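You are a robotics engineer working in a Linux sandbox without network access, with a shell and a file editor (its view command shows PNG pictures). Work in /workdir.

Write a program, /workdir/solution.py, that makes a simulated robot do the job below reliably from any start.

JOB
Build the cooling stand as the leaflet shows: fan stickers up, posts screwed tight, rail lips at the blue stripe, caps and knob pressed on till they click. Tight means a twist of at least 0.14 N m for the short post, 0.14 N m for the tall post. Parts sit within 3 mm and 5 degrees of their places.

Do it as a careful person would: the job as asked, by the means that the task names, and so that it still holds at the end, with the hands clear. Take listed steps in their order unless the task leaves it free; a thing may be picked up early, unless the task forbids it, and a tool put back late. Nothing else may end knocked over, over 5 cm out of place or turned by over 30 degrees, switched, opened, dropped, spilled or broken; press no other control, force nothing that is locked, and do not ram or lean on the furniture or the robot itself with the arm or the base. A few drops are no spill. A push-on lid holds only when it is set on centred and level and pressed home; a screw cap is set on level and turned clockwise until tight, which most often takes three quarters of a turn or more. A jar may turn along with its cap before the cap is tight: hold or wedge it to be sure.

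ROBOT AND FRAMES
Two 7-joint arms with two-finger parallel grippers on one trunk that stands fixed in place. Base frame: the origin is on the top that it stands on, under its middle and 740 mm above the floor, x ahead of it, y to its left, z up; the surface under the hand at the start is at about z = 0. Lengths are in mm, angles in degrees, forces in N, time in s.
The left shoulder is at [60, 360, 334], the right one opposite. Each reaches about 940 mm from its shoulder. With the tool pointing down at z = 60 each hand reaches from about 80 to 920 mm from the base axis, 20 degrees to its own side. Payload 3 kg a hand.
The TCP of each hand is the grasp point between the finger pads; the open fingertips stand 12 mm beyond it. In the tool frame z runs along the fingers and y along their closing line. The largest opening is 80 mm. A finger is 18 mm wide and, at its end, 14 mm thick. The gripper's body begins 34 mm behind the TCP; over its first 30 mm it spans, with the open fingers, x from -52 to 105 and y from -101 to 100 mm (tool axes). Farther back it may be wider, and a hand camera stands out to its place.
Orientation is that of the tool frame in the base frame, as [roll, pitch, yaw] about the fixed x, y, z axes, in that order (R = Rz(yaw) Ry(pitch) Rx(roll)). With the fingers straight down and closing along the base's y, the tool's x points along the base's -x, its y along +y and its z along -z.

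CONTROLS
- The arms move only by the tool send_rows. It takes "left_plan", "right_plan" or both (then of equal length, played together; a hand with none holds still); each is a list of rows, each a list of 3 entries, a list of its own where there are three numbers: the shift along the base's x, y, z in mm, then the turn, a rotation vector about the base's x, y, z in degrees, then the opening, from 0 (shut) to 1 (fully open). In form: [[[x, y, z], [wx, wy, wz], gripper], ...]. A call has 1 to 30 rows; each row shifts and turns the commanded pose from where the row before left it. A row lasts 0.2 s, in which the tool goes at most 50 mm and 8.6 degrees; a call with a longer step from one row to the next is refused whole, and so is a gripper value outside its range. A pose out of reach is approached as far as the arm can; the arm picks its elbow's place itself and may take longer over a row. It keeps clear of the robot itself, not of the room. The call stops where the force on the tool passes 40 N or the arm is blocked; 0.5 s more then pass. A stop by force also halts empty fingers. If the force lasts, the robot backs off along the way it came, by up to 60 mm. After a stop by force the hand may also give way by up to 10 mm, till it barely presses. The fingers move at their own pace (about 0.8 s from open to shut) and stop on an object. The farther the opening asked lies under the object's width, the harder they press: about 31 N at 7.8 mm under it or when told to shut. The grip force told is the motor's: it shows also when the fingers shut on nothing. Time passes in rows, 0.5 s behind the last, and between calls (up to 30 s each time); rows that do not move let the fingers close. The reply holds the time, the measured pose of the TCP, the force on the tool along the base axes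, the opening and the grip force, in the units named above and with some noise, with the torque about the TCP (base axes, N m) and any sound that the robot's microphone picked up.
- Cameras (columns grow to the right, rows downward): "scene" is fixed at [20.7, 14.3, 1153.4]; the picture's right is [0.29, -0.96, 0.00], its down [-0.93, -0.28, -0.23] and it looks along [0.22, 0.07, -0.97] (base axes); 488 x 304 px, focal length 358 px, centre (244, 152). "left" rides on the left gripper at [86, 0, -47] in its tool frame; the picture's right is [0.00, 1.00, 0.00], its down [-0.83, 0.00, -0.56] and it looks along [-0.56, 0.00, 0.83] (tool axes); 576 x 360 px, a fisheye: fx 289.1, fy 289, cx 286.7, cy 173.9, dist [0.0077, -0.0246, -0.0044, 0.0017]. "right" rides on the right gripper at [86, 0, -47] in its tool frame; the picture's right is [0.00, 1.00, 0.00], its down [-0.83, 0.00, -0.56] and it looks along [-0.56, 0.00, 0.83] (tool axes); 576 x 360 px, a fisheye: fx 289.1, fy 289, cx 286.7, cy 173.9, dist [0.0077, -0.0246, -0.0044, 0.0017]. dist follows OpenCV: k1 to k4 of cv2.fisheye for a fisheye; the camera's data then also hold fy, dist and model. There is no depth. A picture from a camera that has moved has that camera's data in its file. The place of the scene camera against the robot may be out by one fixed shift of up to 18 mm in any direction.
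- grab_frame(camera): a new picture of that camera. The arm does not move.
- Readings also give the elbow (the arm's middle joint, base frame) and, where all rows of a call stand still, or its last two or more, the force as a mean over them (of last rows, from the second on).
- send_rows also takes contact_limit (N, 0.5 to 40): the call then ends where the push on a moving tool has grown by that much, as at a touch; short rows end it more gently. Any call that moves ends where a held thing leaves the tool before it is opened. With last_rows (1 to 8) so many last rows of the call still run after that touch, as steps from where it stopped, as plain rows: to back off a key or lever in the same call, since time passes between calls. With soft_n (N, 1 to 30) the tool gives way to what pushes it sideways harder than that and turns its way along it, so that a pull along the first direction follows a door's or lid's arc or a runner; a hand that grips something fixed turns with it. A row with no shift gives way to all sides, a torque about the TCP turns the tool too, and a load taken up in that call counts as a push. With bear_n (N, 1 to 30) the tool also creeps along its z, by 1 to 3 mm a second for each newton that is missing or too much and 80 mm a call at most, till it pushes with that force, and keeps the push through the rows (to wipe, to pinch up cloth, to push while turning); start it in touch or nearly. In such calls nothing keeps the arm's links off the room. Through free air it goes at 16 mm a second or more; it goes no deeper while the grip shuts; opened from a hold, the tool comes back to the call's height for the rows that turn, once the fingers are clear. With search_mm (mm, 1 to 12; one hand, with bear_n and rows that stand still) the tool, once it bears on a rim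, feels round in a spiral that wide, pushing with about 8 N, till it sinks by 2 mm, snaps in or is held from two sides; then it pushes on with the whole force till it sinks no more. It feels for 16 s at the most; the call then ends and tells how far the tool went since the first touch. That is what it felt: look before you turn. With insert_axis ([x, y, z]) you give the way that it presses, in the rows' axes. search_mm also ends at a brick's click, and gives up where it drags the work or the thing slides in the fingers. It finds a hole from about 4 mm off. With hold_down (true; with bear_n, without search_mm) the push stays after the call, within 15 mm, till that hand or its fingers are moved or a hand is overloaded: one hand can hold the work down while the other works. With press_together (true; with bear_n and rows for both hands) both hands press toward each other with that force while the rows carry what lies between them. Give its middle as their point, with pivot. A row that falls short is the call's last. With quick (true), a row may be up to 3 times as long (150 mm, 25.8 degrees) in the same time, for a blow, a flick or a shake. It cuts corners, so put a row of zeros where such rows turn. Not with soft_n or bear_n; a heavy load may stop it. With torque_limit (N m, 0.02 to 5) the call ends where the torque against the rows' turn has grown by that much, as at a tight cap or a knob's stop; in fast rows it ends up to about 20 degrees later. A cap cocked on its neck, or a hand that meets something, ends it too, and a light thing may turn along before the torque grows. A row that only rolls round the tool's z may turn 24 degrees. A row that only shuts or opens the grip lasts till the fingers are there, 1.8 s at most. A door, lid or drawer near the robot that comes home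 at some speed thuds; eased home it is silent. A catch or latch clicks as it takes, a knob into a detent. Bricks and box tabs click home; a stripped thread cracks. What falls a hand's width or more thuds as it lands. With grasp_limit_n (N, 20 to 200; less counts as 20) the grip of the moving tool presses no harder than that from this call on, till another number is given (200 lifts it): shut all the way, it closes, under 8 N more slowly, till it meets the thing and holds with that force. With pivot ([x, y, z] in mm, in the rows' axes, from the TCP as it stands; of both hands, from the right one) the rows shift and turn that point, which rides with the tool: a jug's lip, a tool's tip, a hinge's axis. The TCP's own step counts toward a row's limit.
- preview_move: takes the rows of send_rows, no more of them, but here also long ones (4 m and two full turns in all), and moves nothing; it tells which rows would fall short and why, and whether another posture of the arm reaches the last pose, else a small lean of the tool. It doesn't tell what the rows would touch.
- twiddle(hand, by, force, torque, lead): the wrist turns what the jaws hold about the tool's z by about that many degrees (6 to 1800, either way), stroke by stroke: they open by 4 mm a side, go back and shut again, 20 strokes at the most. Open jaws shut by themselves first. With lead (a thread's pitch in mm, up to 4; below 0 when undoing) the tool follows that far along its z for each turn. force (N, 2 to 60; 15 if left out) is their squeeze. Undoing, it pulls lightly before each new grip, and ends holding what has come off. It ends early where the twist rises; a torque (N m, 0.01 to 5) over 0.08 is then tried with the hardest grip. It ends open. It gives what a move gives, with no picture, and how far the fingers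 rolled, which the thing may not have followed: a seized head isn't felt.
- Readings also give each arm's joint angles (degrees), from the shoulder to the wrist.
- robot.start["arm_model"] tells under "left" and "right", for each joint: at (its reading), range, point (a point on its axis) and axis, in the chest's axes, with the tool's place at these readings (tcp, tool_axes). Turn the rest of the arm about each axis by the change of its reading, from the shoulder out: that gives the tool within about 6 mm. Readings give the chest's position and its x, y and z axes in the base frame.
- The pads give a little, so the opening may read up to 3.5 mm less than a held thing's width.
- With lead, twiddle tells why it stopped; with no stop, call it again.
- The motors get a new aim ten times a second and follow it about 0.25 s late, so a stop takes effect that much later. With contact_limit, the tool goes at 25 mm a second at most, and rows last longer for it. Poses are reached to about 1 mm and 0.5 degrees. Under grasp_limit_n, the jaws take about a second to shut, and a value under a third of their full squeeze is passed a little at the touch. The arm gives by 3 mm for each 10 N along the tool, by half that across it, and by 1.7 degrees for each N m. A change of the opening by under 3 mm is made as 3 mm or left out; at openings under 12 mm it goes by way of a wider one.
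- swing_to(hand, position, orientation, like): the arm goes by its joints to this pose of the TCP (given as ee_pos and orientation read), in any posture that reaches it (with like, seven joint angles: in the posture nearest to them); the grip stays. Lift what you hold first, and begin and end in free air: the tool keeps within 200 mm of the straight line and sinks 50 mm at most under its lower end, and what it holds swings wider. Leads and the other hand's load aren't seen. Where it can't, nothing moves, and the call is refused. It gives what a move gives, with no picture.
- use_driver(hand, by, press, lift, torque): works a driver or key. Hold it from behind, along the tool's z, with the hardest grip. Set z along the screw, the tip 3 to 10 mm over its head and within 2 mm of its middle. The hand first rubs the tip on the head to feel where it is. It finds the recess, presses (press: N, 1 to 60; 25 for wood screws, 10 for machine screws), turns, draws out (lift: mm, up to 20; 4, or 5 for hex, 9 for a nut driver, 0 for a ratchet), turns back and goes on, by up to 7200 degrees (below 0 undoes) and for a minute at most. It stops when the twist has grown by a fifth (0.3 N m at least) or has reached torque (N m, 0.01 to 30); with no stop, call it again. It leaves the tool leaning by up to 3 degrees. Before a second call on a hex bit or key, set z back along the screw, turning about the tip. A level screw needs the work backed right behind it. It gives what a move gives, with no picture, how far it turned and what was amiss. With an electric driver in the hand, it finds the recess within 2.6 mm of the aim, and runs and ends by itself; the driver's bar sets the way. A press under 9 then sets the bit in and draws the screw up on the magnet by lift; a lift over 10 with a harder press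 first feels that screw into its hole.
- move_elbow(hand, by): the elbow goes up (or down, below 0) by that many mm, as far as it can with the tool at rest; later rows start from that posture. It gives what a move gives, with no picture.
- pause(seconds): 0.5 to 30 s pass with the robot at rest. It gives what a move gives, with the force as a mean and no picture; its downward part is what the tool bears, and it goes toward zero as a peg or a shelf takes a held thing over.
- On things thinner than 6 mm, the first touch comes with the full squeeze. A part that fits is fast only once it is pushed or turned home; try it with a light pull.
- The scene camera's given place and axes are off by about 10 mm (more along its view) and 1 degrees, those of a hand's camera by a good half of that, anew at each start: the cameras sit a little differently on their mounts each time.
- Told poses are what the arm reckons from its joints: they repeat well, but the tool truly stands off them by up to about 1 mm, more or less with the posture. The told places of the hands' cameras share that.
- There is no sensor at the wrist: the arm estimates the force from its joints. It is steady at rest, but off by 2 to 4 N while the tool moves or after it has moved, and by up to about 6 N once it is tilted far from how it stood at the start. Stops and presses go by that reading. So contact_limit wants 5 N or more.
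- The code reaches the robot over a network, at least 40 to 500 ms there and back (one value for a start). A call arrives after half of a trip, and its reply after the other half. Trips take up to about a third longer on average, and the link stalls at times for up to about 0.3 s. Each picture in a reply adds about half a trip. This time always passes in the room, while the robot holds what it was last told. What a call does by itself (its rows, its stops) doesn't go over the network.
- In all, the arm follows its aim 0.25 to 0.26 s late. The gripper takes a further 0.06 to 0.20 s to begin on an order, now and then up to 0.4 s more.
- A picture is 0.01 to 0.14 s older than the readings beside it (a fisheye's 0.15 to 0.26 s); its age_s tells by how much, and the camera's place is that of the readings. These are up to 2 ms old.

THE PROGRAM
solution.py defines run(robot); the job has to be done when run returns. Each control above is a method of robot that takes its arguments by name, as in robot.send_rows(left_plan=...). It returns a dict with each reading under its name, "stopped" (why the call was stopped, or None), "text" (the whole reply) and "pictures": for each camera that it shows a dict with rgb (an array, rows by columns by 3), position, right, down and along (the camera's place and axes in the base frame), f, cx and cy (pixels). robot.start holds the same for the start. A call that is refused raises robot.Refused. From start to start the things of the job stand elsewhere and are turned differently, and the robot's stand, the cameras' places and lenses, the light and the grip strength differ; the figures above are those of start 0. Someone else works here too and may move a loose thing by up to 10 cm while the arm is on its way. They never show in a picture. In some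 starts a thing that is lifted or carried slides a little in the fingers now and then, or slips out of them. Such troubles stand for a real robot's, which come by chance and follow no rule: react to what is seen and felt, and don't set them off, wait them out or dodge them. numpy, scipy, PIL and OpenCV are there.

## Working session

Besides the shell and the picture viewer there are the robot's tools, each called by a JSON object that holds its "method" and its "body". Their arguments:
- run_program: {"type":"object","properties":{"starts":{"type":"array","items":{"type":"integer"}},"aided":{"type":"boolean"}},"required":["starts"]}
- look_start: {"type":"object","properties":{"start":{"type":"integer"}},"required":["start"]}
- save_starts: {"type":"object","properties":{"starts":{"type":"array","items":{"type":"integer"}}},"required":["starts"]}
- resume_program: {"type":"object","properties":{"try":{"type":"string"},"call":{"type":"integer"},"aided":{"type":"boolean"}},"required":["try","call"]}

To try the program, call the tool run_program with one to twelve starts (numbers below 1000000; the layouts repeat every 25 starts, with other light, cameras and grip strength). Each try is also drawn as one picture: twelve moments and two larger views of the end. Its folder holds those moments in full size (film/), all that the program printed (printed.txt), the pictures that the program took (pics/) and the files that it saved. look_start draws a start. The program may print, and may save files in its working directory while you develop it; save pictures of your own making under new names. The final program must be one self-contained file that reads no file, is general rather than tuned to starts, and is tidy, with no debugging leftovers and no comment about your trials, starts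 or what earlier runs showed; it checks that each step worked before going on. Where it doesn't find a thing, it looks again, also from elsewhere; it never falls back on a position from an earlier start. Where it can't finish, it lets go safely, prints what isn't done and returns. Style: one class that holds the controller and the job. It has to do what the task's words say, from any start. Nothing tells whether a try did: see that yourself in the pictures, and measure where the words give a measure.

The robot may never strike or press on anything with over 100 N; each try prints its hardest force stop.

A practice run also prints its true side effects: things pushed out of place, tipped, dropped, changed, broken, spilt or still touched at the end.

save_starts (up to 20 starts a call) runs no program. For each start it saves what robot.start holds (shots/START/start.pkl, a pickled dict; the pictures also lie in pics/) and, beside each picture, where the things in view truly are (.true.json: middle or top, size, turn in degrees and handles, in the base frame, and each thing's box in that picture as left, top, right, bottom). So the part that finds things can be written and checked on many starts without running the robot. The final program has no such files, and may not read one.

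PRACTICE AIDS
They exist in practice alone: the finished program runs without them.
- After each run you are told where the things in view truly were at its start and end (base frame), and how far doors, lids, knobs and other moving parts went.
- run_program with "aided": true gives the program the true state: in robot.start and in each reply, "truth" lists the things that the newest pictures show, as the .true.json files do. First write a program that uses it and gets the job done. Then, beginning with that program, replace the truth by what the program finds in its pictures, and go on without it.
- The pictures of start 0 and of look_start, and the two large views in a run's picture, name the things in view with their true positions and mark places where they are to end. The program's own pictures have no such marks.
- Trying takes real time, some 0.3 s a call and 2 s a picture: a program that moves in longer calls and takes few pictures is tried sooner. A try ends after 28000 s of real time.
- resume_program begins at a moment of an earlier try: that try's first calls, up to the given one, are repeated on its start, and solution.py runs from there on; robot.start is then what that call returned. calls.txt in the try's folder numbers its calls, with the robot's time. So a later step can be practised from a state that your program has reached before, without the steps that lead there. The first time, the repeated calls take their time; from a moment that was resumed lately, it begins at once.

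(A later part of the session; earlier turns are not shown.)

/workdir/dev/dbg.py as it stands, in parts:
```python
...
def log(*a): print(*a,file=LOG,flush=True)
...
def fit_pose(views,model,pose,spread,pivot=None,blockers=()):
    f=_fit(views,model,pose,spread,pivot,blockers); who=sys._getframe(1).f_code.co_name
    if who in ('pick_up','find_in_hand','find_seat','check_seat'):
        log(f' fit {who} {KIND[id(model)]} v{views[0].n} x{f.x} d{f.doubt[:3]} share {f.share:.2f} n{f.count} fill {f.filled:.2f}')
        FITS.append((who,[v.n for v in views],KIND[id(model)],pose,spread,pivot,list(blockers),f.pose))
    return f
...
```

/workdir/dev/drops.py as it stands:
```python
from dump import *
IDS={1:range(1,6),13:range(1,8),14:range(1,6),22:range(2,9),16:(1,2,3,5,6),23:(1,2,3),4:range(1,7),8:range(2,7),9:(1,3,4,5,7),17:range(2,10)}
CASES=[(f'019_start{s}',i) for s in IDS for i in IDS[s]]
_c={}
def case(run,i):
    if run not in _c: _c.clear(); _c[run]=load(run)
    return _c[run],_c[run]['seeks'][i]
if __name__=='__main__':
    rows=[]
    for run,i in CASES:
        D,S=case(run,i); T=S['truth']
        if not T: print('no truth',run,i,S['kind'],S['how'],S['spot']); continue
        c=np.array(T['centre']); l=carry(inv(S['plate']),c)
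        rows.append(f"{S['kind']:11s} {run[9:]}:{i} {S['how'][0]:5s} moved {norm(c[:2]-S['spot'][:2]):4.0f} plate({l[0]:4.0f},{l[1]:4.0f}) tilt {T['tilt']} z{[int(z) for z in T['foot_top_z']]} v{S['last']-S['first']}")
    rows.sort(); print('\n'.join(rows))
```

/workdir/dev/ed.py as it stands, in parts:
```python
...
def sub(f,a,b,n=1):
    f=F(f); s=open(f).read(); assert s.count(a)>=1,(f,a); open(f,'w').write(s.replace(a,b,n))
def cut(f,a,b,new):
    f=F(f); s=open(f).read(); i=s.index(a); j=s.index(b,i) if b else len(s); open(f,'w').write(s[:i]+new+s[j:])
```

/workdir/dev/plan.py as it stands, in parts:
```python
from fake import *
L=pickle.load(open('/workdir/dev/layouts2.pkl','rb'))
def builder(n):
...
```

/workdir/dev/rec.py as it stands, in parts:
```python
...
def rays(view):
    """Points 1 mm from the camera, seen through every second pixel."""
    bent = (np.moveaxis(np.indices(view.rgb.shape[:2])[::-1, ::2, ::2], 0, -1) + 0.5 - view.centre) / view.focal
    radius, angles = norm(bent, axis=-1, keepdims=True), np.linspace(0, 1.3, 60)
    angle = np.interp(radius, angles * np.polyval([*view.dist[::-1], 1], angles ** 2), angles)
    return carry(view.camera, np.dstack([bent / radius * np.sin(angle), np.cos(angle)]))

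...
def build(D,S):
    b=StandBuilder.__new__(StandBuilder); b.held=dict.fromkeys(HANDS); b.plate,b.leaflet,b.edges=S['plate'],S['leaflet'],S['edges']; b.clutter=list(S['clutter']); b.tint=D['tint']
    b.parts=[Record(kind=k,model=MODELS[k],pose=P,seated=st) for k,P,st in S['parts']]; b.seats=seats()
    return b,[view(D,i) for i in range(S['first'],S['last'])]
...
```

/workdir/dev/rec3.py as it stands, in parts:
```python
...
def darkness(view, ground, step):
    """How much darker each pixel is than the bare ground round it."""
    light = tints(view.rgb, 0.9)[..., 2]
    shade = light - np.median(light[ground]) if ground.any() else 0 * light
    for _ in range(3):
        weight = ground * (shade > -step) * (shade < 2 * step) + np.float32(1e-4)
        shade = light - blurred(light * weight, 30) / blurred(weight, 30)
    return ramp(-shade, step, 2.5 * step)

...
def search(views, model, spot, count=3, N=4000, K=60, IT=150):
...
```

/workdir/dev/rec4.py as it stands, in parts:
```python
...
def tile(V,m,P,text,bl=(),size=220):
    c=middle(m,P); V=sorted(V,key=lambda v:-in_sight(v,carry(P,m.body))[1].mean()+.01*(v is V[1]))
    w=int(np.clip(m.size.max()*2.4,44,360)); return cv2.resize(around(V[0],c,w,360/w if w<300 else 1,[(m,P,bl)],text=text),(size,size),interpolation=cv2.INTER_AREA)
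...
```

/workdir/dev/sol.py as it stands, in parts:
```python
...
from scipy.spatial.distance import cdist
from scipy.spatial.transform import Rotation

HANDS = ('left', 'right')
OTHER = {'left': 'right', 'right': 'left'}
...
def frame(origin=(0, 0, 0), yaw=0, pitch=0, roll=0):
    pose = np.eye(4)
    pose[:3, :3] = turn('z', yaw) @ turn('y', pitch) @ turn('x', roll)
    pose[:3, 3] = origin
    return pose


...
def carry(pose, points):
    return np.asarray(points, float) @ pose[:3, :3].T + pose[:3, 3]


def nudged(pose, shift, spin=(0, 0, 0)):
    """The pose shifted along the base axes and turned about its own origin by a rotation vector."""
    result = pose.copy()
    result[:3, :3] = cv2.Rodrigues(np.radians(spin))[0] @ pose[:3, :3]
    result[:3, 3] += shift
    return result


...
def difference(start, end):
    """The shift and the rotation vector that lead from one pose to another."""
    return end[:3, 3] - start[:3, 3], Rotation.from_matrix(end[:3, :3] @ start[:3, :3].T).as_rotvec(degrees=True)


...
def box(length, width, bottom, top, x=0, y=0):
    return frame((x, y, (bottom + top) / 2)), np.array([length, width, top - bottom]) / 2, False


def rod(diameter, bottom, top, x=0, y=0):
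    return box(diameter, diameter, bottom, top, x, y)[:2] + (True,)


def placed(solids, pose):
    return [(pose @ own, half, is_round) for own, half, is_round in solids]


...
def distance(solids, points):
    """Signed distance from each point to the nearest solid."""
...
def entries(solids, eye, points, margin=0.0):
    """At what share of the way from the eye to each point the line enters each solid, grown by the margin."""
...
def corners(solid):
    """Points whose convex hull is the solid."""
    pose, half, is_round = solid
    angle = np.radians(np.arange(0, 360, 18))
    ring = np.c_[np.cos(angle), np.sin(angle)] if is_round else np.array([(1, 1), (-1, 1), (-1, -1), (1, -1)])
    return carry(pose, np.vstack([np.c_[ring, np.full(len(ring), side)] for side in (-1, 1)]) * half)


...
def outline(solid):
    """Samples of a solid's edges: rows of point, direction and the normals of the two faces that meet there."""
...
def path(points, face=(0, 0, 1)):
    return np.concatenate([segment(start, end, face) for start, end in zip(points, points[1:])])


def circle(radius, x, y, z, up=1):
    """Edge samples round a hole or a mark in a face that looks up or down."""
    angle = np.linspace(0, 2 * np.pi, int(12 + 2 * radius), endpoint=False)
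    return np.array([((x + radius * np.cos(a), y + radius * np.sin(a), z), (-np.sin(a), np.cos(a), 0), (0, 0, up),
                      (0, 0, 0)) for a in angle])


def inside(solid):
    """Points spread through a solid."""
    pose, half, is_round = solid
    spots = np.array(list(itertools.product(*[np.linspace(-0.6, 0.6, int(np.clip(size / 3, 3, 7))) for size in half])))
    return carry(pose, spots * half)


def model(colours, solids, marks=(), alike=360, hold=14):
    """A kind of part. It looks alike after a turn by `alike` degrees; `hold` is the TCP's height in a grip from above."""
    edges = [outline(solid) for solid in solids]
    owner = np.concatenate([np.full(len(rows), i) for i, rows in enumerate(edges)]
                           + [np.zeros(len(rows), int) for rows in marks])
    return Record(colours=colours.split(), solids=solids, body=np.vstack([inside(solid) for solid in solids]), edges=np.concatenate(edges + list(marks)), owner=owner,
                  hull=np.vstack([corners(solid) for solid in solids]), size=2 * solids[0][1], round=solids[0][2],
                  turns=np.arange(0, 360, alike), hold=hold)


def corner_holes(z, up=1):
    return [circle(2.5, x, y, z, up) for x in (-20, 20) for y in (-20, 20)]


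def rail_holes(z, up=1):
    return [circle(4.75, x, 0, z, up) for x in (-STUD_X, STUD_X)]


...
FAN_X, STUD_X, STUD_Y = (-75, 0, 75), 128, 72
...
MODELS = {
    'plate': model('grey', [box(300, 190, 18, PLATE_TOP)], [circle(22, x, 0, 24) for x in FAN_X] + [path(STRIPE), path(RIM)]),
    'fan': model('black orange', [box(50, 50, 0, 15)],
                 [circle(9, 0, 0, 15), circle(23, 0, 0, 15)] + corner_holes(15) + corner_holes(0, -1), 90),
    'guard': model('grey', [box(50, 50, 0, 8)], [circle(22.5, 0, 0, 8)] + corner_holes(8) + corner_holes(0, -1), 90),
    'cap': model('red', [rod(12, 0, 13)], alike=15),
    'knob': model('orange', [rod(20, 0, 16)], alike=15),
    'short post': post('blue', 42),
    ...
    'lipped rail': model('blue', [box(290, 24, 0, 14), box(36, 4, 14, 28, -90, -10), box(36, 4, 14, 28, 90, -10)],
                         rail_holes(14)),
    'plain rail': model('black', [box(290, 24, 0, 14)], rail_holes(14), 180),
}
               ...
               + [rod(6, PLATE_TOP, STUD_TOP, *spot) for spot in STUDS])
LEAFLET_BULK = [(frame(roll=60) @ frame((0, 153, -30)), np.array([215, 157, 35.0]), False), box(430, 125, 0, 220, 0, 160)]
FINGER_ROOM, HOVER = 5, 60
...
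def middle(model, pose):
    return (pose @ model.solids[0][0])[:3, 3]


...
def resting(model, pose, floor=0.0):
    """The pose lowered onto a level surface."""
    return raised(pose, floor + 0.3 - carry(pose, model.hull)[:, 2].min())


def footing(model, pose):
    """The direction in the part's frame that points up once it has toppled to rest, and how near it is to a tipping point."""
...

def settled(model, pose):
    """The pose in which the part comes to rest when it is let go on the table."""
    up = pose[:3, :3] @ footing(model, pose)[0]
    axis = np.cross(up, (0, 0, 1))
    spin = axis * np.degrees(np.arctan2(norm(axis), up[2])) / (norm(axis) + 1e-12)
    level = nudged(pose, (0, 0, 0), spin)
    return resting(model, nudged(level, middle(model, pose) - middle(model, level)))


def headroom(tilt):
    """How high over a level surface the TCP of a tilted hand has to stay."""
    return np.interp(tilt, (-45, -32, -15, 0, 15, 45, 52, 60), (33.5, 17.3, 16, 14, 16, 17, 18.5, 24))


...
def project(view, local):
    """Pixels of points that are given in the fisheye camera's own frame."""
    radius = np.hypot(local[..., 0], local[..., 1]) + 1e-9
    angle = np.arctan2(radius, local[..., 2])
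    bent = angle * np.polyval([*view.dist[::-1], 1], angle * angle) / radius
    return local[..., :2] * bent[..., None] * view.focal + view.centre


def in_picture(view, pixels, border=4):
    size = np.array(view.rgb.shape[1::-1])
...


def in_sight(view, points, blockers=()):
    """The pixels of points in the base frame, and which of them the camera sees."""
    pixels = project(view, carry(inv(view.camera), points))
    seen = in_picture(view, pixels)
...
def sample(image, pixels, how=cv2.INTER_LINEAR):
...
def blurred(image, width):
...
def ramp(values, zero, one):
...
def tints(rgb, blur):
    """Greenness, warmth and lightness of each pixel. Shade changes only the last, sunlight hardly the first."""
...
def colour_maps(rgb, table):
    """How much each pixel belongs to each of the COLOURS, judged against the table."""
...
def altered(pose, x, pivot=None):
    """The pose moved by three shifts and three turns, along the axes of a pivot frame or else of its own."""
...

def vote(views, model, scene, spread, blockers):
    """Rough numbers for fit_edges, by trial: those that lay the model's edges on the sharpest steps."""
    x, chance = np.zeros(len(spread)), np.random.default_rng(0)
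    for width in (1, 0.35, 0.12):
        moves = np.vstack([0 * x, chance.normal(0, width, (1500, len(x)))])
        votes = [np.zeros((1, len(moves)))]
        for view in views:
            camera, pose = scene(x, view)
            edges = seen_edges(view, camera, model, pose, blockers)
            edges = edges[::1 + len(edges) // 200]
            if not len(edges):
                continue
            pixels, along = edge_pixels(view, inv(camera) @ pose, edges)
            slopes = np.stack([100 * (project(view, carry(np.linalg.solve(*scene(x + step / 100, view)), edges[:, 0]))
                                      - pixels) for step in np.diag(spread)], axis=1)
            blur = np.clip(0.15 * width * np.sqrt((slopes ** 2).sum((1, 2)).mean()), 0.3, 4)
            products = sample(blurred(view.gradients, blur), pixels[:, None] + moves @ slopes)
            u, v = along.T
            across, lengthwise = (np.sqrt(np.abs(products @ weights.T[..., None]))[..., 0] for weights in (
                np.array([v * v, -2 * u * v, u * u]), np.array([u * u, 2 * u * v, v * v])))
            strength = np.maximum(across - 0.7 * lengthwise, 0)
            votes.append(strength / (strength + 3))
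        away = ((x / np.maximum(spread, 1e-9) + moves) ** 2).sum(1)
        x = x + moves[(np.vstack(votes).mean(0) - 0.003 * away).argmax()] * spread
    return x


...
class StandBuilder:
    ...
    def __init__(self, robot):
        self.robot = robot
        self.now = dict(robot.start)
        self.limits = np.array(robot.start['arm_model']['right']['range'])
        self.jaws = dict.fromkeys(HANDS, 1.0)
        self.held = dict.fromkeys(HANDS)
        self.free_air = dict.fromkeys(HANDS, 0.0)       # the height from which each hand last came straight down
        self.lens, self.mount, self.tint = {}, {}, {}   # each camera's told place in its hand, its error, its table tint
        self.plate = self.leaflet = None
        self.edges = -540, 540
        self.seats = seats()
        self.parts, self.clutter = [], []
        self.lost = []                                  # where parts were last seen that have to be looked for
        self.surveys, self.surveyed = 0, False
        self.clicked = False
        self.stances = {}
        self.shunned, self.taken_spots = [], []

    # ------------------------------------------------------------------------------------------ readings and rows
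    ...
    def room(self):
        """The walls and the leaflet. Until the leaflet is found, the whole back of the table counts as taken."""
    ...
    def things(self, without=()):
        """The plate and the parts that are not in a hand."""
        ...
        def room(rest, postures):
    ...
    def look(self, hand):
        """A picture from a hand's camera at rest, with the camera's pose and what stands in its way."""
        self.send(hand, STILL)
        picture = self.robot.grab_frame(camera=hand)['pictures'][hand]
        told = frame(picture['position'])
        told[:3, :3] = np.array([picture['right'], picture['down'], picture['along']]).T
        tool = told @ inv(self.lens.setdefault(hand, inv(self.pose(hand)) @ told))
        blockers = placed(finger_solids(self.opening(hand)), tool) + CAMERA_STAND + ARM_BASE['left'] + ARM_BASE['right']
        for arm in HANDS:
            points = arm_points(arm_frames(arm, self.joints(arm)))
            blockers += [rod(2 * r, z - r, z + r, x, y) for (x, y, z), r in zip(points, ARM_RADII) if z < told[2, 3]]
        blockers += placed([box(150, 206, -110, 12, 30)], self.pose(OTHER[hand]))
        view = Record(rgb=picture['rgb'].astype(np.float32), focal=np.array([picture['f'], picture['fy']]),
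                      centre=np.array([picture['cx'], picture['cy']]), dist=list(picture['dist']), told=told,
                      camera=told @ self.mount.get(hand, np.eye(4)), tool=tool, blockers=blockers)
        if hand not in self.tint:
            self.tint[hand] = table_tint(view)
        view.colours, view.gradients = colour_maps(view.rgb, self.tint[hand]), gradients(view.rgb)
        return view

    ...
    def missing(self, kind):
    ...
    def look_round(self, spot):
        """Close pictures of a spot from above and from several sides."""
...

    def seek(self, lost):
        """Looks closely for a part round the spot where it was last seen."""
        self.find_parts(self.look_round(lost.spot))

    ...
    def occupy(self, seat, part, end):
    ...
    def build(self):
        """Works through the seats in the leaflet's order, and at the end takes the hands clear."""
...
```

View /workdir/m.png

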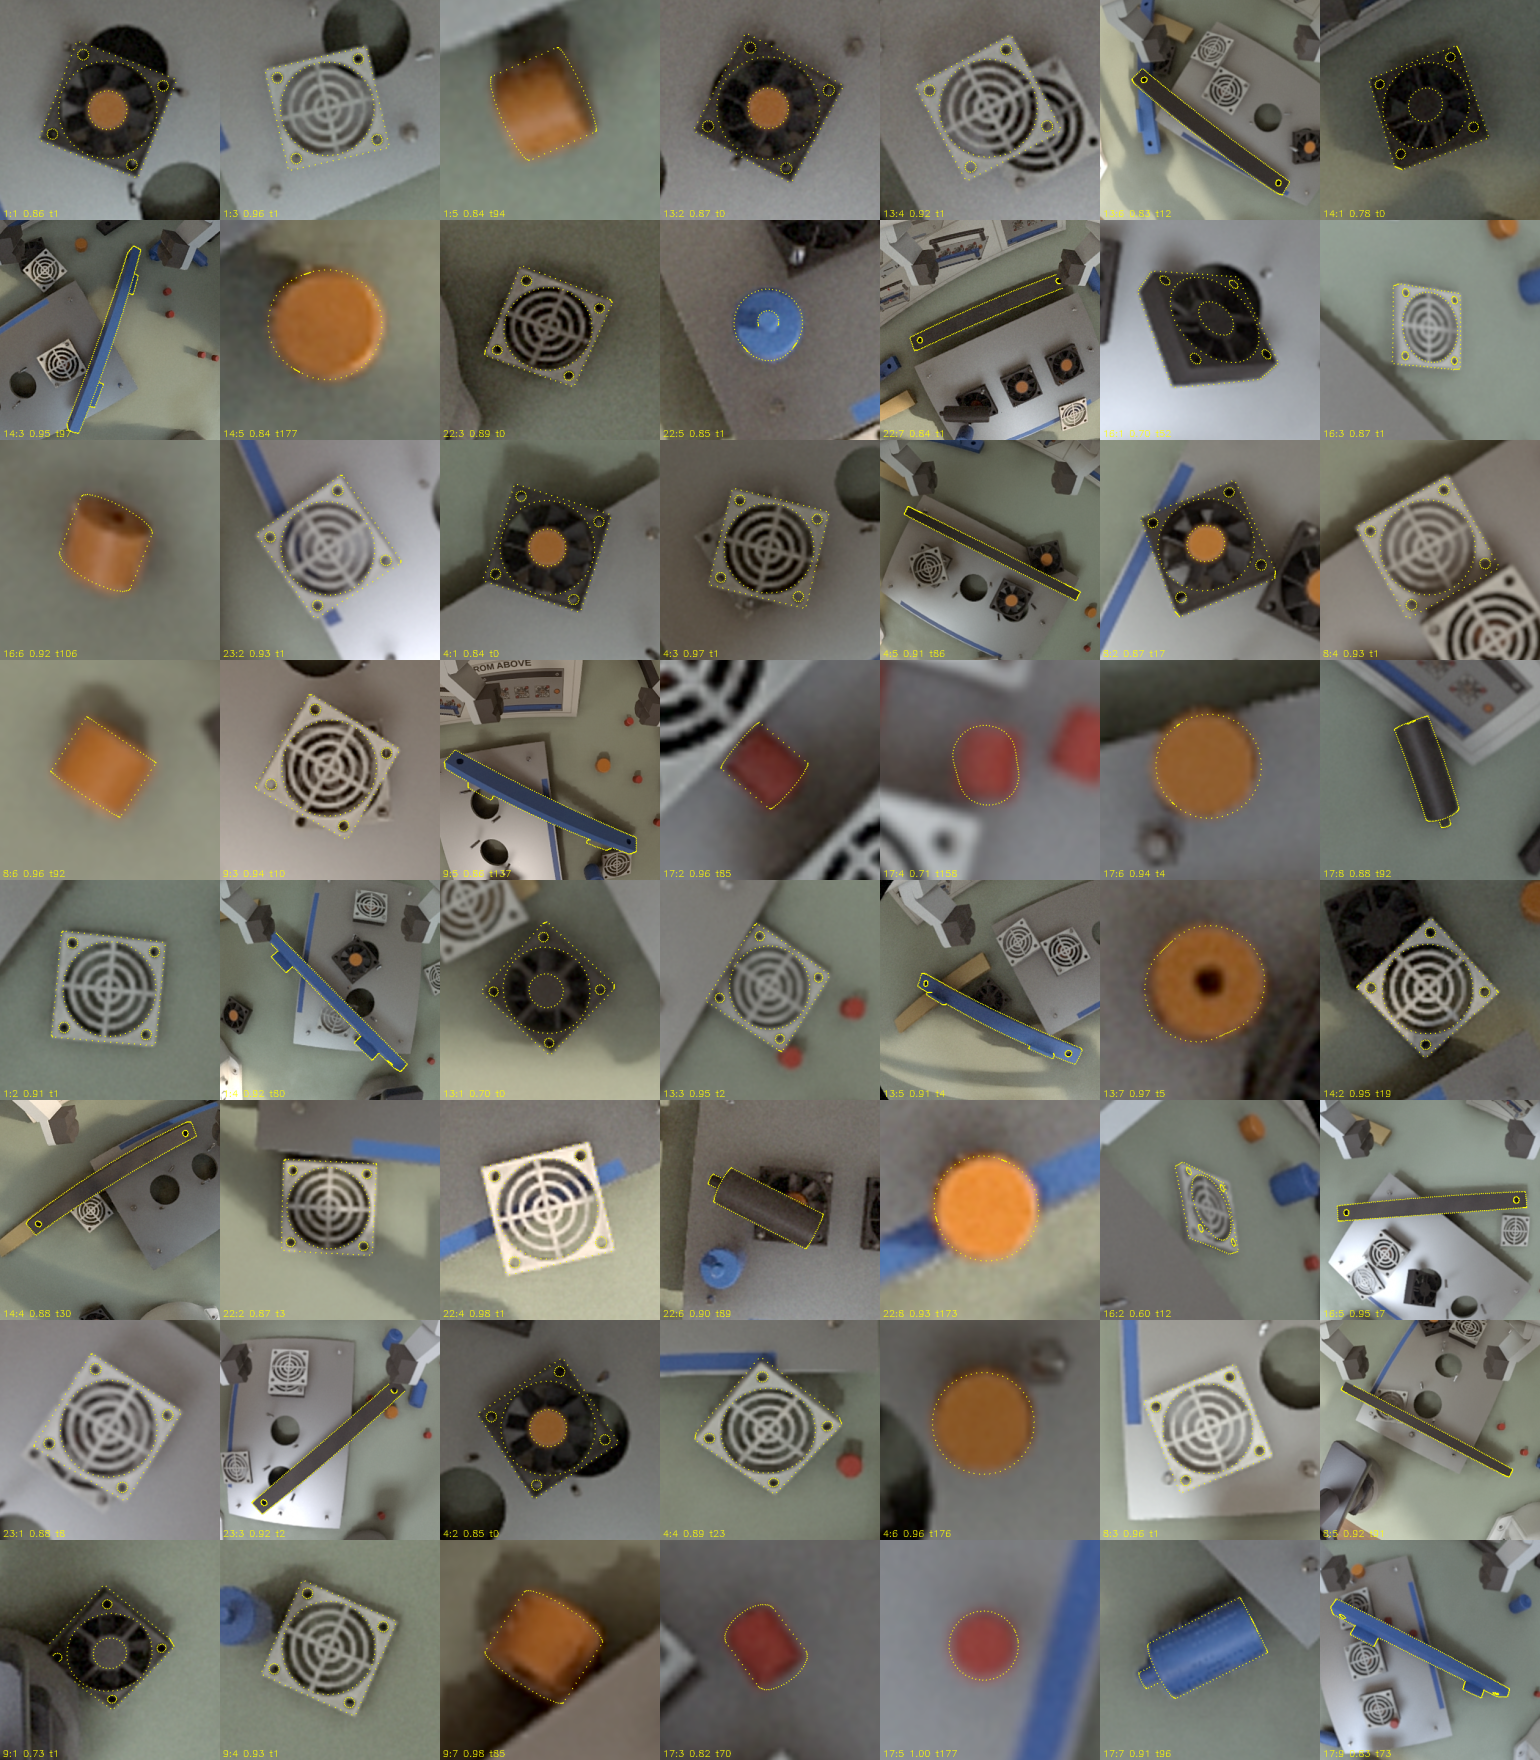

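```bash
cd /workdir && cat dev/ed.py dev/mk.sh && rm -rf dev/src_v3 && cp -r src dev/src_v3 && cat > src/c_recognise.py <<'E'

# ---------------------------------------------------------------------------------------------------- fallen parts

CUBE_TURNS = Rotation.create_group('O')


def rays(view):
    """Points 1 mm from the camera, seen through every second pixel."""
    bent = (np.moveaxis(np.indices(view.rgb.shape[:2])[::-1, ::2, ::2], 0, -1) + 0.5 - view.centre) / view.focal
    radius, angles = norm(bent, axis=-1, keepdims=True), np.linspace(0, 1.3, 60)
    angle = np.interp(radius, angles * np.polyval([*view.dist[::-1], 1], angles ** 2), angles)
    return carry(view.camera, np.dstack([bent / radius * np.sin(angle), np.cos(angle)]))


def morph(image, how, size):
    return cv2.morphologyEx(image, how, cv2.getStructuringElement(cv2.MORPH_ELLIPSE, (size, size)))


def grille(view):
    """How much each pixel lies in a fine pattern like that of a guard."""
    light = blurred(view.rgb.min(2), 0.6)
    high, low = morph(light, cv2.MORPH_CLOSE, 9), morph(light, cv2.MORPH_OPEN, 9)
    pattern = morph((high - low) / (high + 0.5 * np.exp(view.tint[2])), cv2.MORPH_CLOSE, 3)
    return ramp(morph(pattern, cv2.MORPH_OPEN, 15), 0.06, 0.2)


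def darkness(view, ground, step):
    """How much darker each pixel is than the bare ground round it."""
    light = tints(view.rgb, 0.9)[..., 2]
    shade = light - np.median(light[ground]) if ground.any() else 0 * light
    for _ in range(3):
        weight = ground * (shade > -step) * (shade < 2 * step) + np.float32(1e-4)
        shade = light - blurred(light * weight, 30) / blurred(weight, 30)
    return ramp(-shade, step, 2.5 * step)


def add_evidence(view, model, plate, known):
    """Notes for each pixel how much it looks like the part, and how far away the known thing behind it is."""
    solids = [box(3000, 3000, -50, 0)] + placed(MODELS['plate'].solids + PLATE_MARKS, plate) + known + view.blockers
    hits = np.vstack([np.float32(entries(solids, view.camera[:3, 3], rows, 0.5)) for rows in np.array_split(rays(view), 20)])
    depth, first, over_plate = (layer.repeat(2, 0).repeat(2, 1)
                                for layer in (hits.min(-1).clip(0, 2000), hits.argmin(-1), hits[..., 1] < np.inf))
    colours = dict(view.colours)
    colours['grey'] = grille(view)
    colours['black'] = (np.where(over_plate, darkness(view, first == 1, 0.14), darkness(view, first == 0, 0.28))
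                        * (1 - colours['blue']) * (1 - colours['red']) * (1 - 0.4 * colours['green']))
    likeness = np.minimum(sum(colours[name] for name in model.colours), 1)
    view.evidence = np.float32(np.dstack([likeness * (0.6 + 0.4 * cv2.erode(np.float32(first < 2), None)), depth]))


def evidence_at(view, points):
    """The pixels of points, how much the picture looks like the part there, and whether nothing known hides them."""
    local = carry(inv(view.camera), points)
    pixels = project(view, local)
    likeness, depth = np.moveaxis(sample(view.evidence, pixels), -1, 0)
    return pixels, likeness, in_picture(view, pixels) & (norm(local, axis=-1) < depth + 2.5)


def likely_spots(views, low, high, count, chance):
    """Random spots over a stretch of the table, most of them where all the pictures look like the part."""
    grid, odds = np.moveaxis(np.mgrid[low[0]:high[0]:4, low[1]:high[1]:4, 4:110:4], (3, 0), (0, 3)), []
    for level in grid:
        likeness, seen = np.swapaxes([evidence_at(view, level)[1:] for view in views], 0, 1)
        odds.append((likeness * seen).sum(0) / (seen.sum(0) + 0.5))
    best = np.argsort(odds, axis=None)[-4000:]
    odds = np.ravel(odds)[best].astype(float) ** 5 + 1e-9
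    return grid.reshape(-1, 3)[chance.choice(best, count, p=odds / odds.sum())]


def rate(views, model, spots, turns, gradients):
    """How well the part explains the pictures at each of many poses: by the patch it covers, and by its edges."""
    axes, centre = turns.as_matrix().transpose(0, 2, 1), middle(model, np.eye(4))
    skin, outward = (model.skin[:, 0] - centre) @ axes + spots[:, None], model.skin[:, 1] @ axes
    edges = model.edges[np.random.default_rng(0).permutation(len(model.edges))[:240]]
    rim, along, one, other = (edges[:, 0] - centre) @ axes + spots[:, None], *(edges[:, i] @ axes for i in (1, 2, 3))
    total = 0
    for view, products in itertools.zip_longest(views, gradients):
        eye = view.camera[:3, 3] - spots
        _, likeness, seen = evidence_at(view, skin)
        facing = np.maximum(np.einsum('nij,nj->ni', outward, eye / norm(eye, axis=1, keepdims=True)), 0)
        total = total + 7.3 * (facing * seen * (likeness - 0.45)).mean(1)
        if products is not None:
            eye = view.camera[:3, 3] - rim
            pixels, _, seen = evidence_at(view, rim)
            way = project(view, carry(inv(view.camera), rim + 0.1 * along)) - pixels
            sharp = sharpness(sample(products, pixels), way / (norm(way, axis=-1, keepdims=True) + 1e-9))
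            seen &= ((one * eye).sum(-1) > 0) != ((other * eye).sum(-1) > 0)
            total = total + 3 * (seen * (sharp - 0.3)).mean(1) / model.shown
    up = np.abs(axes[..., 2])
    level = np.maximum(up[:, 2], norm(up[:, :2], axis=1)) if model.round else up.max(1)
    return total / len(views) + 0.25 * ramp(level, 0.96, 1) ** 3


def recognise(views, model, low, high):
    """Searches a stretch of the table for a part that may lie in any way. Gives the best pose and its rating."""
    chance, count = np.random.default_rng(0), 6000
    spots, angles = likely_spots(views, low, high, count, chance), chance.uniform(0, 1, (count, 3))
    turns = Rotation.from_euler('zxz', angles ** (1, 3, 1) * (6.3, 1.5, 6.3)) * CUBE_TURNS[chance.integers(24, size=count)]
    scores = np.concatenate([rate(views, model, spots[i:i + 500], turns[i:i + 500], ()) for i in range(0, count, 500)])
    steps = np.r_[np.maximum(model.size / 50, 1), 2 / np.maximum(np.roll(model.size, 1), np.roll(model.size, 2))]
    for count, blur, width, rounds in ((300, 0, 6, 25), (120, 2, 4, 60), (60, 1, 2.5, 60), (30, 0.3, 1.2, 60)):
        best, gradients = np.argsort(-scores)[:count], [blurred(view.gradients, blur) for view in views if blur]
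        spots, turns = spots[best], turns[best]
        scores = rate(views, model, spots, turns, gradients)
        for _ in range(rounds):
            move = chance.normal(0, steps * chance.uniform(0, width, (count, 1))) * chance.integers(2, size=(count, 6))
            toss = CUBE_TURNS[chance.integers(24, size=count)].as_rotvec() * (chance.uniform(size=(count, 1)) < 0.15)
            shifted, turned = spots + turns.apply(move[:, :3]), turns * Rotation.from_rotvec(move[:, 3:])
            turned = turned * Rotation.from_rotvec(toss)
            tried = rate(views, model, shifted, turned, gradients)
            better, scores = (tried > scores)[:, None], np.maximum(tried, scores)
            spots = np.where(better, shifted, spots)
            turns = Rotation.from_quat(np.where(better, turned.as_quat(), turns.as_quat()))
    best = scores.argmax()
    pose = nudged(frame(spots[best]), (0, 0, 0), turns[best].as_rotvec(degrees=True))
    return pose @ frame(-middle(model, np.eye(4))), scores[best]


def right_way_up(views, model, pose):
    """Whether a part that has the same shape both ways up has its top where the pose has it."""
    if 'orange' not in model.colours[1:]:
        return pose[2, 2] > 0 or not model.two_sided
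    votes = 0
    for view, (height, side) in itertools.product(views, ((model.size[2], 1), (0, -1))):
        pixels, seen = in_sight(view, carry(pose, circle(4, 0, 0, height)[:, 0]))
        facing = side * carry(inv(pose), view.camera[:3, 3])[2] > 0
        votes += side * facing * (seen * (sample(view.colours['orange'], pixels) - 0.4)).mean()
    return votes > 0

E
cat > /tmp/e.py <<'E'
import sys; sys.path.insert(0,'/workdir/dev')
from ed import *
cut('b_parts','def model(colours','def corner_holes','''def skin(solids, count=120):
    """Points spread evenly over the surface of some solids: rows of point and normal."""
    hull = np.vstack([corners(solid) for solid in solids])
    points = qmc.scale(qmc.Halton(3, seed=0).random(6000), hull.min(0) - 1, hull.max(0) + 1)
    points = points[np.abs(distance(solids, points)) < 0.4][:count]
    normals = [10 * (distance(solids, points + step) - distance(solids, points - step)) for step in np.eye(3) / 20]
    return np.stack([points, np.transpose(normals)], axis=1)


def model(colours, solids, marks=(), alike=360, hold=14, two_sided=False):
    """A kind of part. It looks alike after a turn by `alike`; `hold` is the TCP's height in a grip from above."""
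    outlines = [outline(solid) for solid in solids]
    edges = np.concatenate(outlines + list(marks))
    owner = np.concatenate([np.full(len(rows), i) for i, rows in enumerate(outlines)] + [np.zeros(len(rows)) for rows in marks])
    facing = edges[:, 2:] @ Rotation.random(50, 0).apply([0, 0, 1]).T > 0
    return Record(colours=colours.split(), solids=solids, size=2 * solids[0][1], round=solids[0][2], edges=edges, owner=owner,
                  shown=(facing[:, 0] != facing[:, 1]).mean(), body=np.vstack([inside(solid) for solid in solids]),
                  hull=np.vstack([corners(solid) for solid in solids]), skin=skin(solids), turns=np.arange(0, 360, alike),
                  hold=hold, two_sided=two_sided)


''')
sub('b_parts',"""[circle(22.5, 0, 0, 8)] + corner_holes(8) + corner_holes(0, -1), 90),""","""[circle(22.5, 0, 0, 8)] + corner_holes(8) + corner_holes(0, -1), 90, two_sided=True),""")
sub('b_parts',"[rod(12, 0, 13)], alike=15)","[rod(12, 0, 13)], [circle(1.9, 0, 0, 0, -1)], 15)")
sub('b_parts',"[rod(20, 0, 16)], alike=15)","[rod(20, 0, 16)], [circle(3, 0, 0, 0, -1)], 15)")
sub('b_parts',"rail_holes(14), 180)","rail_holes(14) + rail_holes(0, -1), 180, two_sided=True)")
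sub('b_parts',"                         rail_holes(14)),","                         rail_holes(14) + rail_holes(0, -1)),")
sub('b_parts',"LEAFLET_BULK = ","PLATE_MARKS = [box(204, 12, 23, 24.2, 0, -89)] + [rod(44, 23, 24.2, x) for x in FAN_X]\nLEAFLET_BULK = ")
sub('a_geometry',"from scipy.spatial.transform import Rotation\n","from scipy.spatial.transform import Rotation\nfrom scipy.stats import qmc\n")
sub('c_pictures','''def vote(views''','''def sharpness(products, along):
    """From 0 to 1, how clear a step the gradient's products show across edges that run along given ways."""
    (xx, xy, yy), (u, v) = np.moveaxis(products, -1, 0), np.moveaxis(along, -1, 0)
    across, lengthwise = xx * v * v - 2 * xy * u * v + yy * u * u, xx * u * u + 2 * xy * u * v + yy * v * v
    strength = np.maximum(np.sqrt(np.abs(across)) - 0.7 * np.sqrt(np.abs(lengthwise)), 0)
    return strength / (strength + 3)


def vote(views''')
cut('c_pictures',"            products = sample(blurred(view.gradients, blur)","        away = ((x","""            products = sample(blurred(view.gradients, blur), pixels[:, None] + moves @ slopes)
            votes.append(sharpness(products, along[:, None]))
""")
sub('e_seeing',"        view.colours, view.gradients = colour_maps(view.rgb, self.tint[hand]), gradients(view.rgb)\n","        view.tint, view.colours, view.gradients = self.tint[hand], colour_maps(view.rgb, self.tint[hand]), gradients(view.rgb)\n")
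cut('e_seeing','    def seek(self, lost):',None,'''    def search(self, views, kind, spot, reach):
        """The most likely pose of a part that is not known, within some reach of a spot, and its rating."""
        model, known = MODELS[kind], self.things() + self.room()[2::2]
        for view in views:
            add_evidence(view, model, self.plate, known)
        low, high = np.maximum(spot[:2] - reach, (-80, self.edges[0])), np.minimum(spot[:2] + reach, (760, self.edges[1]))
        pose, rating = recognise(views, model, low, high)
        return pose if right_way_up(views, model, pose) else overturned(model, pose), rating

    def seek(self, lost):
        """Looks closely for a part round the spot where it was last seen. It may have fallen into a seat."""
        views, model = self.look_round(lost.spot), MODELS[lost.kind]
        if len(views) < 2 or not self.missing(lost.kind):
            return
        pose, rating = self.search(views, lost.kind, lost.spot, 270)
        spins = np.degrees(1 / np.maximum(np.roll(model.size, 1), np.roll(model.size, 2)))
        fit = fit_pose(views, model, pose, (1, 1, 1, *spins), pose @ model.solids[0][0], self.things())
        if rating < 1 or fit.share < 0.5 or np.percentile(distance(self.things(), carry(fit.pose, model.body)), 30) < 0:
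            return
        level = levelled(model, fit.pose)
        lean = norm(difference(level, fit.pose)[1])
        part = Record(kind=lost.kind, model=model, pose=level if lean < 2 * spins[0] else fit.pose, seated=False)
        self.parts.append(part)
        for seat, angle in itertools.product(self.seats, model.turns):
            end = seat.pose @ frame(yaw=angle)
            off = carry(inv(self.plate @ end) @ part.pose, model.hull) - model.hull
            if (seat.kind == part.kind and not seat.part and not part.seated
                    and norm(off[:, :2], axis=1).max() < 2.5 + 1.5 * model.round and off[:, 2].max() < seat.proud):
                self.occupy(seat, part, end)
''')
cut('b_parts','def settled(model, pose):','def headroom','''def levelled(model, pose):
    """The pose turned about the part's middle, as it would topple."""
    up = pose[:3, :3] @ footing(model, pose)[0]
    axis = np.cross(up, (0, 0, 1))
    spin = axis * np.degrees(np.arctan2(norm(axis), up[2])) / (norm(axis) + 1e-12)
    return altered(pose, np.r_[0, 0, 0, spin], frame(middle(model, pose)))


def overturned(model, pose):
    return altered(pose, (0, 0, 0, 180, 0, 0), pose @ model.solids[0][0])


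def settled(model, pose):
    """The pose in which the part comes to rest when it is let go on the table."""
    return resting(model, levelled(model, pose))


''')
E
cat dev/ed.py >/dev/null; python3 /tmp/e.py && bash dev/mk.sh dev/dbg.py && ls src
```

```text
import glob
def F(f): return glob.glob(f'/workdir/src/{f}_*.py')[0] if len(f)==1 else f
def sub(f,a,b,n=1):
    f=F(f); s=open(f).read(); assert s.count(a)>=1,(f,a); open(f,'w').write(s.replace(a,b,n))
def cut(f,a,b,new):
    f=F(f); s=open(f).read(); i=s.index(a); j=s.index(b,i) if b else len(s); open(f,'w').write(s[:i]+new+s[j:])
#!/bin/bash
cd /workdir; cat src/*.py "$@" > solution.py; cat src/*.py > dev/sol.py; python3 -m py_compile solution.pyTraceback (most recent call last):
  File "/tmp/e.py", line 3, in <module>
    cut('b_parts','def model(colours','def corner_holes','''def skin(solids, count=120):
    ~~~^^^^^^^^^^^^^^^^^^^^^^^^^^^^^^^^^^^^^^^^^^^^^^^^^^^^^^^^^^^^^^^^^^^^^^^^^^^^^^^^^
        """Points spread evenly over the surface of some solids: rows of point and normal."""
        ^^^^^^^^^^^^^^^^^^^^^^^^^^^^^^^^^^^^^^^^^^^^^^^^^^^^^^^^^^^^^^^^^^^^^^^^^^^^^^^^^^^^^
    ...<18 lines>...
    
    
    ''')
    ^^^^
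  File "/workdir/dev/ed.py", line 6, in cut
    f=F(f); s=open(f).read(); i=s.index(a); j=s.index(b,i) if b else len(s); open(f,'w').write(s[:i]+new+s[j:])
              ~~~~^^^
FileNotFoundError: [Errno 2] No such file or directory: 'b_parts'
```

```bash
cd /workdir && cat > dev/ed.py <<'E'
import glob
def F(f): return f if '/' in f else sorted(glob.glob(f'/workdir/src/{f}*.py'))[0]
def sub(f,a,b,n=1):
    f=F(f); s=open(f).read(); assert s.count(a)>=1,(f,a); open(f,'w').write(s.replace(a,b,n))
def cut(f,a,b,new):
    f=F(f); s=open(f).read(); i=s.index(a); j=s.index(b,i) if b else len(s); open(f,'w').write(s[:i]+new+s[j:])
E
python3 /tmp/e.py && bash dev/mk.sh dev/dbg.py && ls src && cat > dev/t45.py <<'E'
from rec import *
from rec4 import tile
import sol
ims=[]; k=int(sys.argv[1])
for run,i in CASES[k::2]:
    D,S=case(run,i); b,V=build(D,S); m=MODELS[S['kind']]; T=S['truth']; t0=time.time()
    for v in V: v.tint=D['tint'][v.hand]
    for seat,j in zip(b.seats,S['seats']):
        if j is not None: seat.part=b.parts[j]
    b.look_round=lambda spot:V; n=len(b.parts); got=[]
    s0=b.search; b.search=lambda *a:(got.append(s0(*a)),got[-1])[1]
    b.seek(Record(kind=S['kind'],spot=S['spot'])); ok=len(b.parts)>n; P=b.parts[-1].pose if ok else got[0][0]
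    d=lambda P: f"t{np.degrees(np.arccos(min(P[2,2],1))):.0f} "+(f"e{norm(middle(m,P)-T['centre']):.1f}" if T else f"z{middle(m,P)[2]:.0f}")
    print(f"{run[9:]}:{i} {S['kind']} {time.time()-t0:.0f}s",T and T['tilt'],'OK' if ok else 'NONE',f'{got[0][1]:.2f}',d(P),'SEATED'*(ok and b.parts[-1].seated),flush=True)
    ims.append(tile(V,m,P,f'{run[9:]}:{i} {d(P)}'))
cv2.imwrite(f'/workdir/m{k}.png',grid(ims,7))
E
cd dev; export OMP_NUM_THREADS=1 OPENBLAS_NUM_THREADS=1; (python3 t45.py 0 > /tmp/r0.txt 2>&1 & python3 t45.py 1 > /tmp/r1.txt 2>&1; wait); paste /tmp/r0.txt /tmp/r1.txt | column -t -s$'\t'
```

```text
a_geometry.py
b_parts.py
c_pictures.py
c_recognise.py
d_motion.py
e_seeing.py
f_planning.py
g_handling.py
h_job.pybash: column: command not found
```

```bash
paste /tmp/r0.txt /tmp/r1.txt
```

```text
1:1 fan 12s 0 OK 2.97 t0 e0.7 	1:2 guard 13s None OK 3.54 t0 z4 
1:3 guard 11s None OK 3.17 t0 z28 	1:4 lipped rail 13s None OK 1.95 t80 z44 
1:5 knob 8s None OK 2.14 t90 z10 	/workdir/dev/t45.py:13: RuntimeWarning: invalid value encountered in arccos
13:2 fan 10s None OK 2.84 t0 z31 	  d=lambda P: f"t{np.degrees(np.arccos(min(P[2,2],1))):.0f} "+(f"e{norm(middle(m,P)-T['centre']):.1f}" if T else f"z{middle(m,P)[2]:.0f}")
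13:4 guard 10s 0 OK 2.87 t0 e0.4 	13:1 fan 12s None OK 2.95 tnan z8 
13:6 plain rail 11s 162 OK 2.54 t16 e1.2 	13:3 guard 10s 180 OK 2.69 t0 e0.8 
14:1 fan 9s 180 OK 2.78 t180 e0.5 	13:5 lipped rail 8s 0 OK 2.36 t0 e6.8 
14:3 lipped rail 11s 97 OK 1.98 t97 e6.7 	13:7 knob 10s None OK 2.52 t180 z32 
14:5 knob 10s None OK 2.24 t0 z8 	14:2 guard 9s 161 OK 3.17 t19 e0.6 
22:3 guard 6s None OK 3.43 t0 z4 	14:4 plain rail 9s 29 OK 1.72 t30 e0.6 
22:5 short post 10s None OK 2.86 t0 z44 	22:2 guard 10s 0 OK 3.18 t0 e0.6 
22:7 plain rail 11s None OK 2.45 t0 z7 	22:4 guard 10s None OK 3.59 t0 z28 
16:1 fan 12s 126 NONE 1.09 t179 e0.9 	22:6 tall post 11s None OK 2.44 t90 z52 
16:3 guard 12s None OK 2.35 t0 z4 	22:8 knob 10s None OK 2.22 t0 z32 
16:6 knob 12s None OK 2.08 t90 z10 	16:2 guard 9s None OK 1.14 t0 z4 
23:2 guard 13s 180 OK 3.23 t0 e0.5 	16:5 plain rail 11s None OK 2.98 t0 z30 
4:1 fan 13s 0 OK 3.21 t0 e0.9 	23:1 guard 12s 9 OK 2.52 t8 e1.1 
4:3 guard 13s None OK 2.53 t0 z51 	23:3 plain rail 14s 0 OK 2.82 t0 e0.8 
4:5 plain rail 13s 87 OK 2.52 t90 e1.1 	4:2 fan 12s 0 OK 2.93 t0 e0.7 
8:2 fan 12s 18 OK 2.99 t18 e0.3 	4:4 guard 13s 23 OK 3.01 t23 e0.4 
8:4 guard 12s 0 OK 2.68 t0 e0.4 	4:6 knob 13s None OK 1.94 t0 z31 
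8:6 knob 11s None OK 2.24 t90 z9 	8:3 guard 12s 0 OK 3.37 t0 e0.8 
9:3 guard 12s 9 OK 2.56 t9 e0.9 	8:5 plain rail 12s 91 OK 2.49 t90 e0.3 
9:5 lipped rail 11s 137 OK 1.82 t137 e6.6 	9:1 fan 11s 180 OK 2.53 tnan e0.5 
17:2 cap 10s 90 OK 1.59 t90 e1.6 	9:4 guard 11s 0 OK 3.55 t0 e0.3 
17:4 cap 10s 87 OK 1.77 t90 e1.1 	9:7 knob 10s None OK 2.28 t90 z10 
17:6 knob 12s None OK 2.23 t0 z31 	17:3 cap 11s 90 OK 2.61 t90 e1.3 
17:8 tall post 11s None OK 2.34 t90 z12 	17:5 cap 11s 0 OK 2.56 t180 e1.9 
	17:7 short post 10s 90 OK 2.59 t90 e6.1 
	17:9 lipped rail 13s 73 OK 1.83 t73 e7.4 
```

```bash
cd /workdir && cat > /tmp/e.py <<'E'
import sys; sys.path.insert(0,'/workdir/dev')
from ed import *
f='c_rec'
sub(f,'def rate(views, model, spots, turns, gradients):','def rate(views, model, spots, turns, gradients=(), bonus=0.0):')
sub(f,'by the patch it covers, and by its edges."""','by the patch it covers and by its edges.\n\n    A pose in which it lies level earns the bonus.\n    """')
sub(f,'+ 0.25 * ramp(level','+ bonus * ramp(level')
sub(f,'def recognise(views, model, low, high):','def recognise(views, model, low, high, chance):')
sub(f,'    chance, count = np.random.default_rng(0), 6000\n','    count = 6000\n')
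sub(f,'turns[i:i + 500], ())','turns[i:i + 500])')
sub(f,'    for count, blur, width, rounds in ((300, 0, 6, 25), (120, 2, 4, 60), (60, 1, 2.5, 60), (30, 0.3, 1.2, 60)):','    for count, blur, width, bonus in ((300, 0, 6, 0), (120, 2, 4, 0), (60, 1, 2.5, 0.25), (30, 0.3, 1.2, 0.25)):')
sub(f,'range(rounds)','range(60 if blur else 25)')
sub(f,'turns, gradients)\n        for','turns, gradients, bonus)\n        for')
sub(f,'shifted, turned, gradients)','shifted, turned, gradients, bonus)')
cut(f,'def right_way_up',None,'''def right_way_up(views, model, pose):
    """Whether a part that has the same shape both ways up has its top where the pose has it."""
    if not model.badge:
        return pose[2, 2] > 0 or not model.two_sided
    radius, contrast = model.badge
    votes = 0
    for view, (height, side) in itertools.product(views, ((model.size[2], 1), (0, -1))):
        eye = carry(inv(pose), view.camera[:3, 3]) - (0, 0, height)
        rings = [in_sight(view, carry(pose, circle(size * radius, 0, 0, height)[:, 0])) for size in (0.4, 2.1)]
        inner, outer = (np.log(sample(view.rgb, pixels)[:, 0].mean() + 6) for pixels, _ in rings)
        weight = rings[0][1].mean() * max(side * eye[2] / norm(eye) - 0.2, 0)
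        if DEBUG and weight: print(f' {side:+d}:{inner-outer:+.2f}({weight:.1f})', end='')
        votes += weight * side * np.sign(contrast) * (ramp(inner - outer, 0, contrast) - 0.5)
    return votes > 0

DEBUG=1
''')
sub('b_parts',"hold=14, two_sided=False):\n    \"\"\"A kind of part. It looks alike after a turn by `alike`; `hold` is the TCP's height in a grip from above.\"\"\"","hold=14, badge=None, two_sided=False):\n    \"\"\"A kind of part. It looks alike after a turn by `alike`; `hold` is the TCP's height in a grip from above.\n\n    A badge (radius, contrast) is a bright spot in the middle of its top, or a dark one in the middle of its underside.\n    \"\"\"")
sub('b_parts',"hold=hold, two_sided","hold=hold, badge=badge, two_sided")
sub('b_parts',"corner_holes(15) + corner_holes(0, -1), 90)","corner_holes(15) + corner_holes(0, -1), 90, badge=(9, 1.2))")
sub('b_parts',"[circle(1.9, 0, 0, 0, -1)], 15)","[circle(1.9, 0, 0, 0, -1)], 15, badge=(1.9, -0.3))")
sub('b_parts',"[circle(3, 0, 0, 0, -1)], 15)","[circle(3, 0, 0, 0, -1)], 15, badge=(3, -0.4))")
sub('e_seeing',"        pose, rating = recognise(views, model, low, high)\n","""        pose, rating = None, -np.inf
        for _ in range(3):
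            if rating < 2:
                pose, rating = max((pose, rating), recognise(views, model, low, high, self.chance), key=lambda found: found[1])
""")
sub('d_motion',"        self.stances = {}\n","        self.stances = {}\n        self.chance = np.random.default_rng(0)\n")
E
python3 /tmp/e.py && bash dev/mk.sh dev/dbg.py && cd dev && sed -i 's/b.seats=seats()$/b.seats=seats(); b.chance=np.random.default_rng(0)/' rec.py && sed -i "s/for run,i in CASES\[k::2\]:/for run,i in [c for c in CASES if len(sys.argv)<3 or case(*c)[1]['kind'] in sys.argv[2:]][k::2]:/; s/min(P\[2,2\],1)/np.clip(P[2,2],-1,1)/" t45.py && export OMP_NUM_THREADS=1 OPENBLAS_NUM_THREADS=1; (python3 t45.py 0 fan cap knob > /tmp/r0.txt 2>&1 & python3 t45.py 1 fan cap knob > /tmp/r1.txt 2>&1; wait); cat /tmp/r0.txt /tmp/r1.txt
```

```text
 +1:+1.71(0.8) +1:+1.72(0.6) +1:+1.98(0.6) +1:+2.10(0.6) +1:+2.09(0.6)1:1 fan 11s 0 OK 2.97 t0 e0.7 
 +1:+0.82(0.8) +1:+0.61(0.6) +1:+0.59(0.6) +1:+0.98(0.5) +1:+0.85(0.7)13:1 fan 10s None OK 2.95 t0 z8 
 -1:-1.40(0.8) -1:-0.88(0.6) -1:-1.60(0.7) -1:-1.69(0.7) -1:-1.26(0.5)13:7 knob 9s None OK 2.49 t180 z32 
 +1:+0.01(0.8) +1:+0.02(0.6) +1:-0.03(0.6) +1:-0.00(0.6) +1:-0.01(0.5)14:5 knob 8s None OK 2.20 t0 z8 
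 +1:+0.53(0.5) +1:-0.83(0.8) +1:+0.58(0.5) +1:+0.67(0.3)16:1 fan 9s 126 OK 2.06 t126 e0.6 
 +1:+1.75(0.8) +1:+1.76(0.5) +1:+2.10(0.6) +1:+2.18(0.6) +1:+2.20(0.6)4:1 fan 9s 0 OK 3.21 t0 e0.9 
 +1:-0.01(0.8) +1:+0.01(0.6) +1:+0.01(0.6) +1:+0.03(0.6) +1:-0.01(0.6)4:6 knob 25s None OK 1.96 t0 z31 
 -1:-0.56(0.3) -1:-0.45(0.3)8:6 knob 11s None OK 2.21 t90 z10 
 -1:-0.19(0.0) -1:+0.04(0.1) -1:-0.60(0.2)9:7 knob 11s None OK 2.29 t90 z10 
 +1:-0.04(0.5)17:3 cap 11s 90 OK 2.61 t90 e1.3 
 -1:+0.06(0.8) -1:+0.07(0.6) -1:+0.06(0.6) -1:+0.07(0.6) -1:+0.09(0.6)17:5 cap 11s 0 OK 2.52 t0 e1.9 
 -1:-0.02(0.4) -1:-0.10(0.1)1:5 knob 9s None OK 2.14 t90 z10 
 +1:+1.81(0.8) +1:+1.79(0.6) +1:+2.05(0.6) +1:+2.10(0.6) +1:+2.14(0.6)13:2 fan 10s None OK 2.78 t0 z31 
 +1:+0.48(0.8) +1:+0.25(0.4) +1:+0.78(0.6) +1:+0.75(0.7) +1:+0.54(0.7)14:1 fan 9s 180 OK 2.78 t180 e0.6 
 +1:-0.08(0.3) -1:-0.51(0.3) -1:-0.18(0.1)22:8 knob 9s None OK 2.21 t90 z32 
 -1:-0.30(0.3) -1:-0.31(0.2) -1:-0.80(0.2) -1:-0.96(0.6)16:6 knob 8s None OK 2.09 t90 z10 
 +1:+1.72(0.8) +1:+1.74(0.5) +1:+2.27(0.6) +1:+2.27(0.6) +1:+2.09(0.6)4:2 fan 8s 0 OK 2.94 t0 e0.7 
 +1:+1.58(0.7) +1:+1.54(0.4) +1:+1.45(0.5) +1:+1.54(0.7) +1:+1.61(0.8)8:2 fan 10s 18 OK 2.99 t18 e0.3 
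 +1:+1.22(0.7) +1:+0.90(0.8) +1:+1.39(0.5) +1:+1.05(0.5) +1:+1.10(0.5)9:1 fan 10s 180 OK 2.53 t0 e0.4 
 -1:-0.39(0.3) +1:+0.10(0.0) +1:-0.88(0.2) +1:-1.02(0.3)17:2 cap 26s 90 OK 1.59 t90 e1.7 
 +1:-0.19(0.2) -1:-0.17(0.3) -1:-0.01(0.3)17:4 cap 26s 87 OK 1.75 t90 e0.9 
 +1:+0.01(0.8) +1:-0.01(0.5) +1:+0.00(0.6) +1:-0.00(0.6) +1:-0.00(0.7)17:6 knob 11s None OK 2.23 t0 z31 
```

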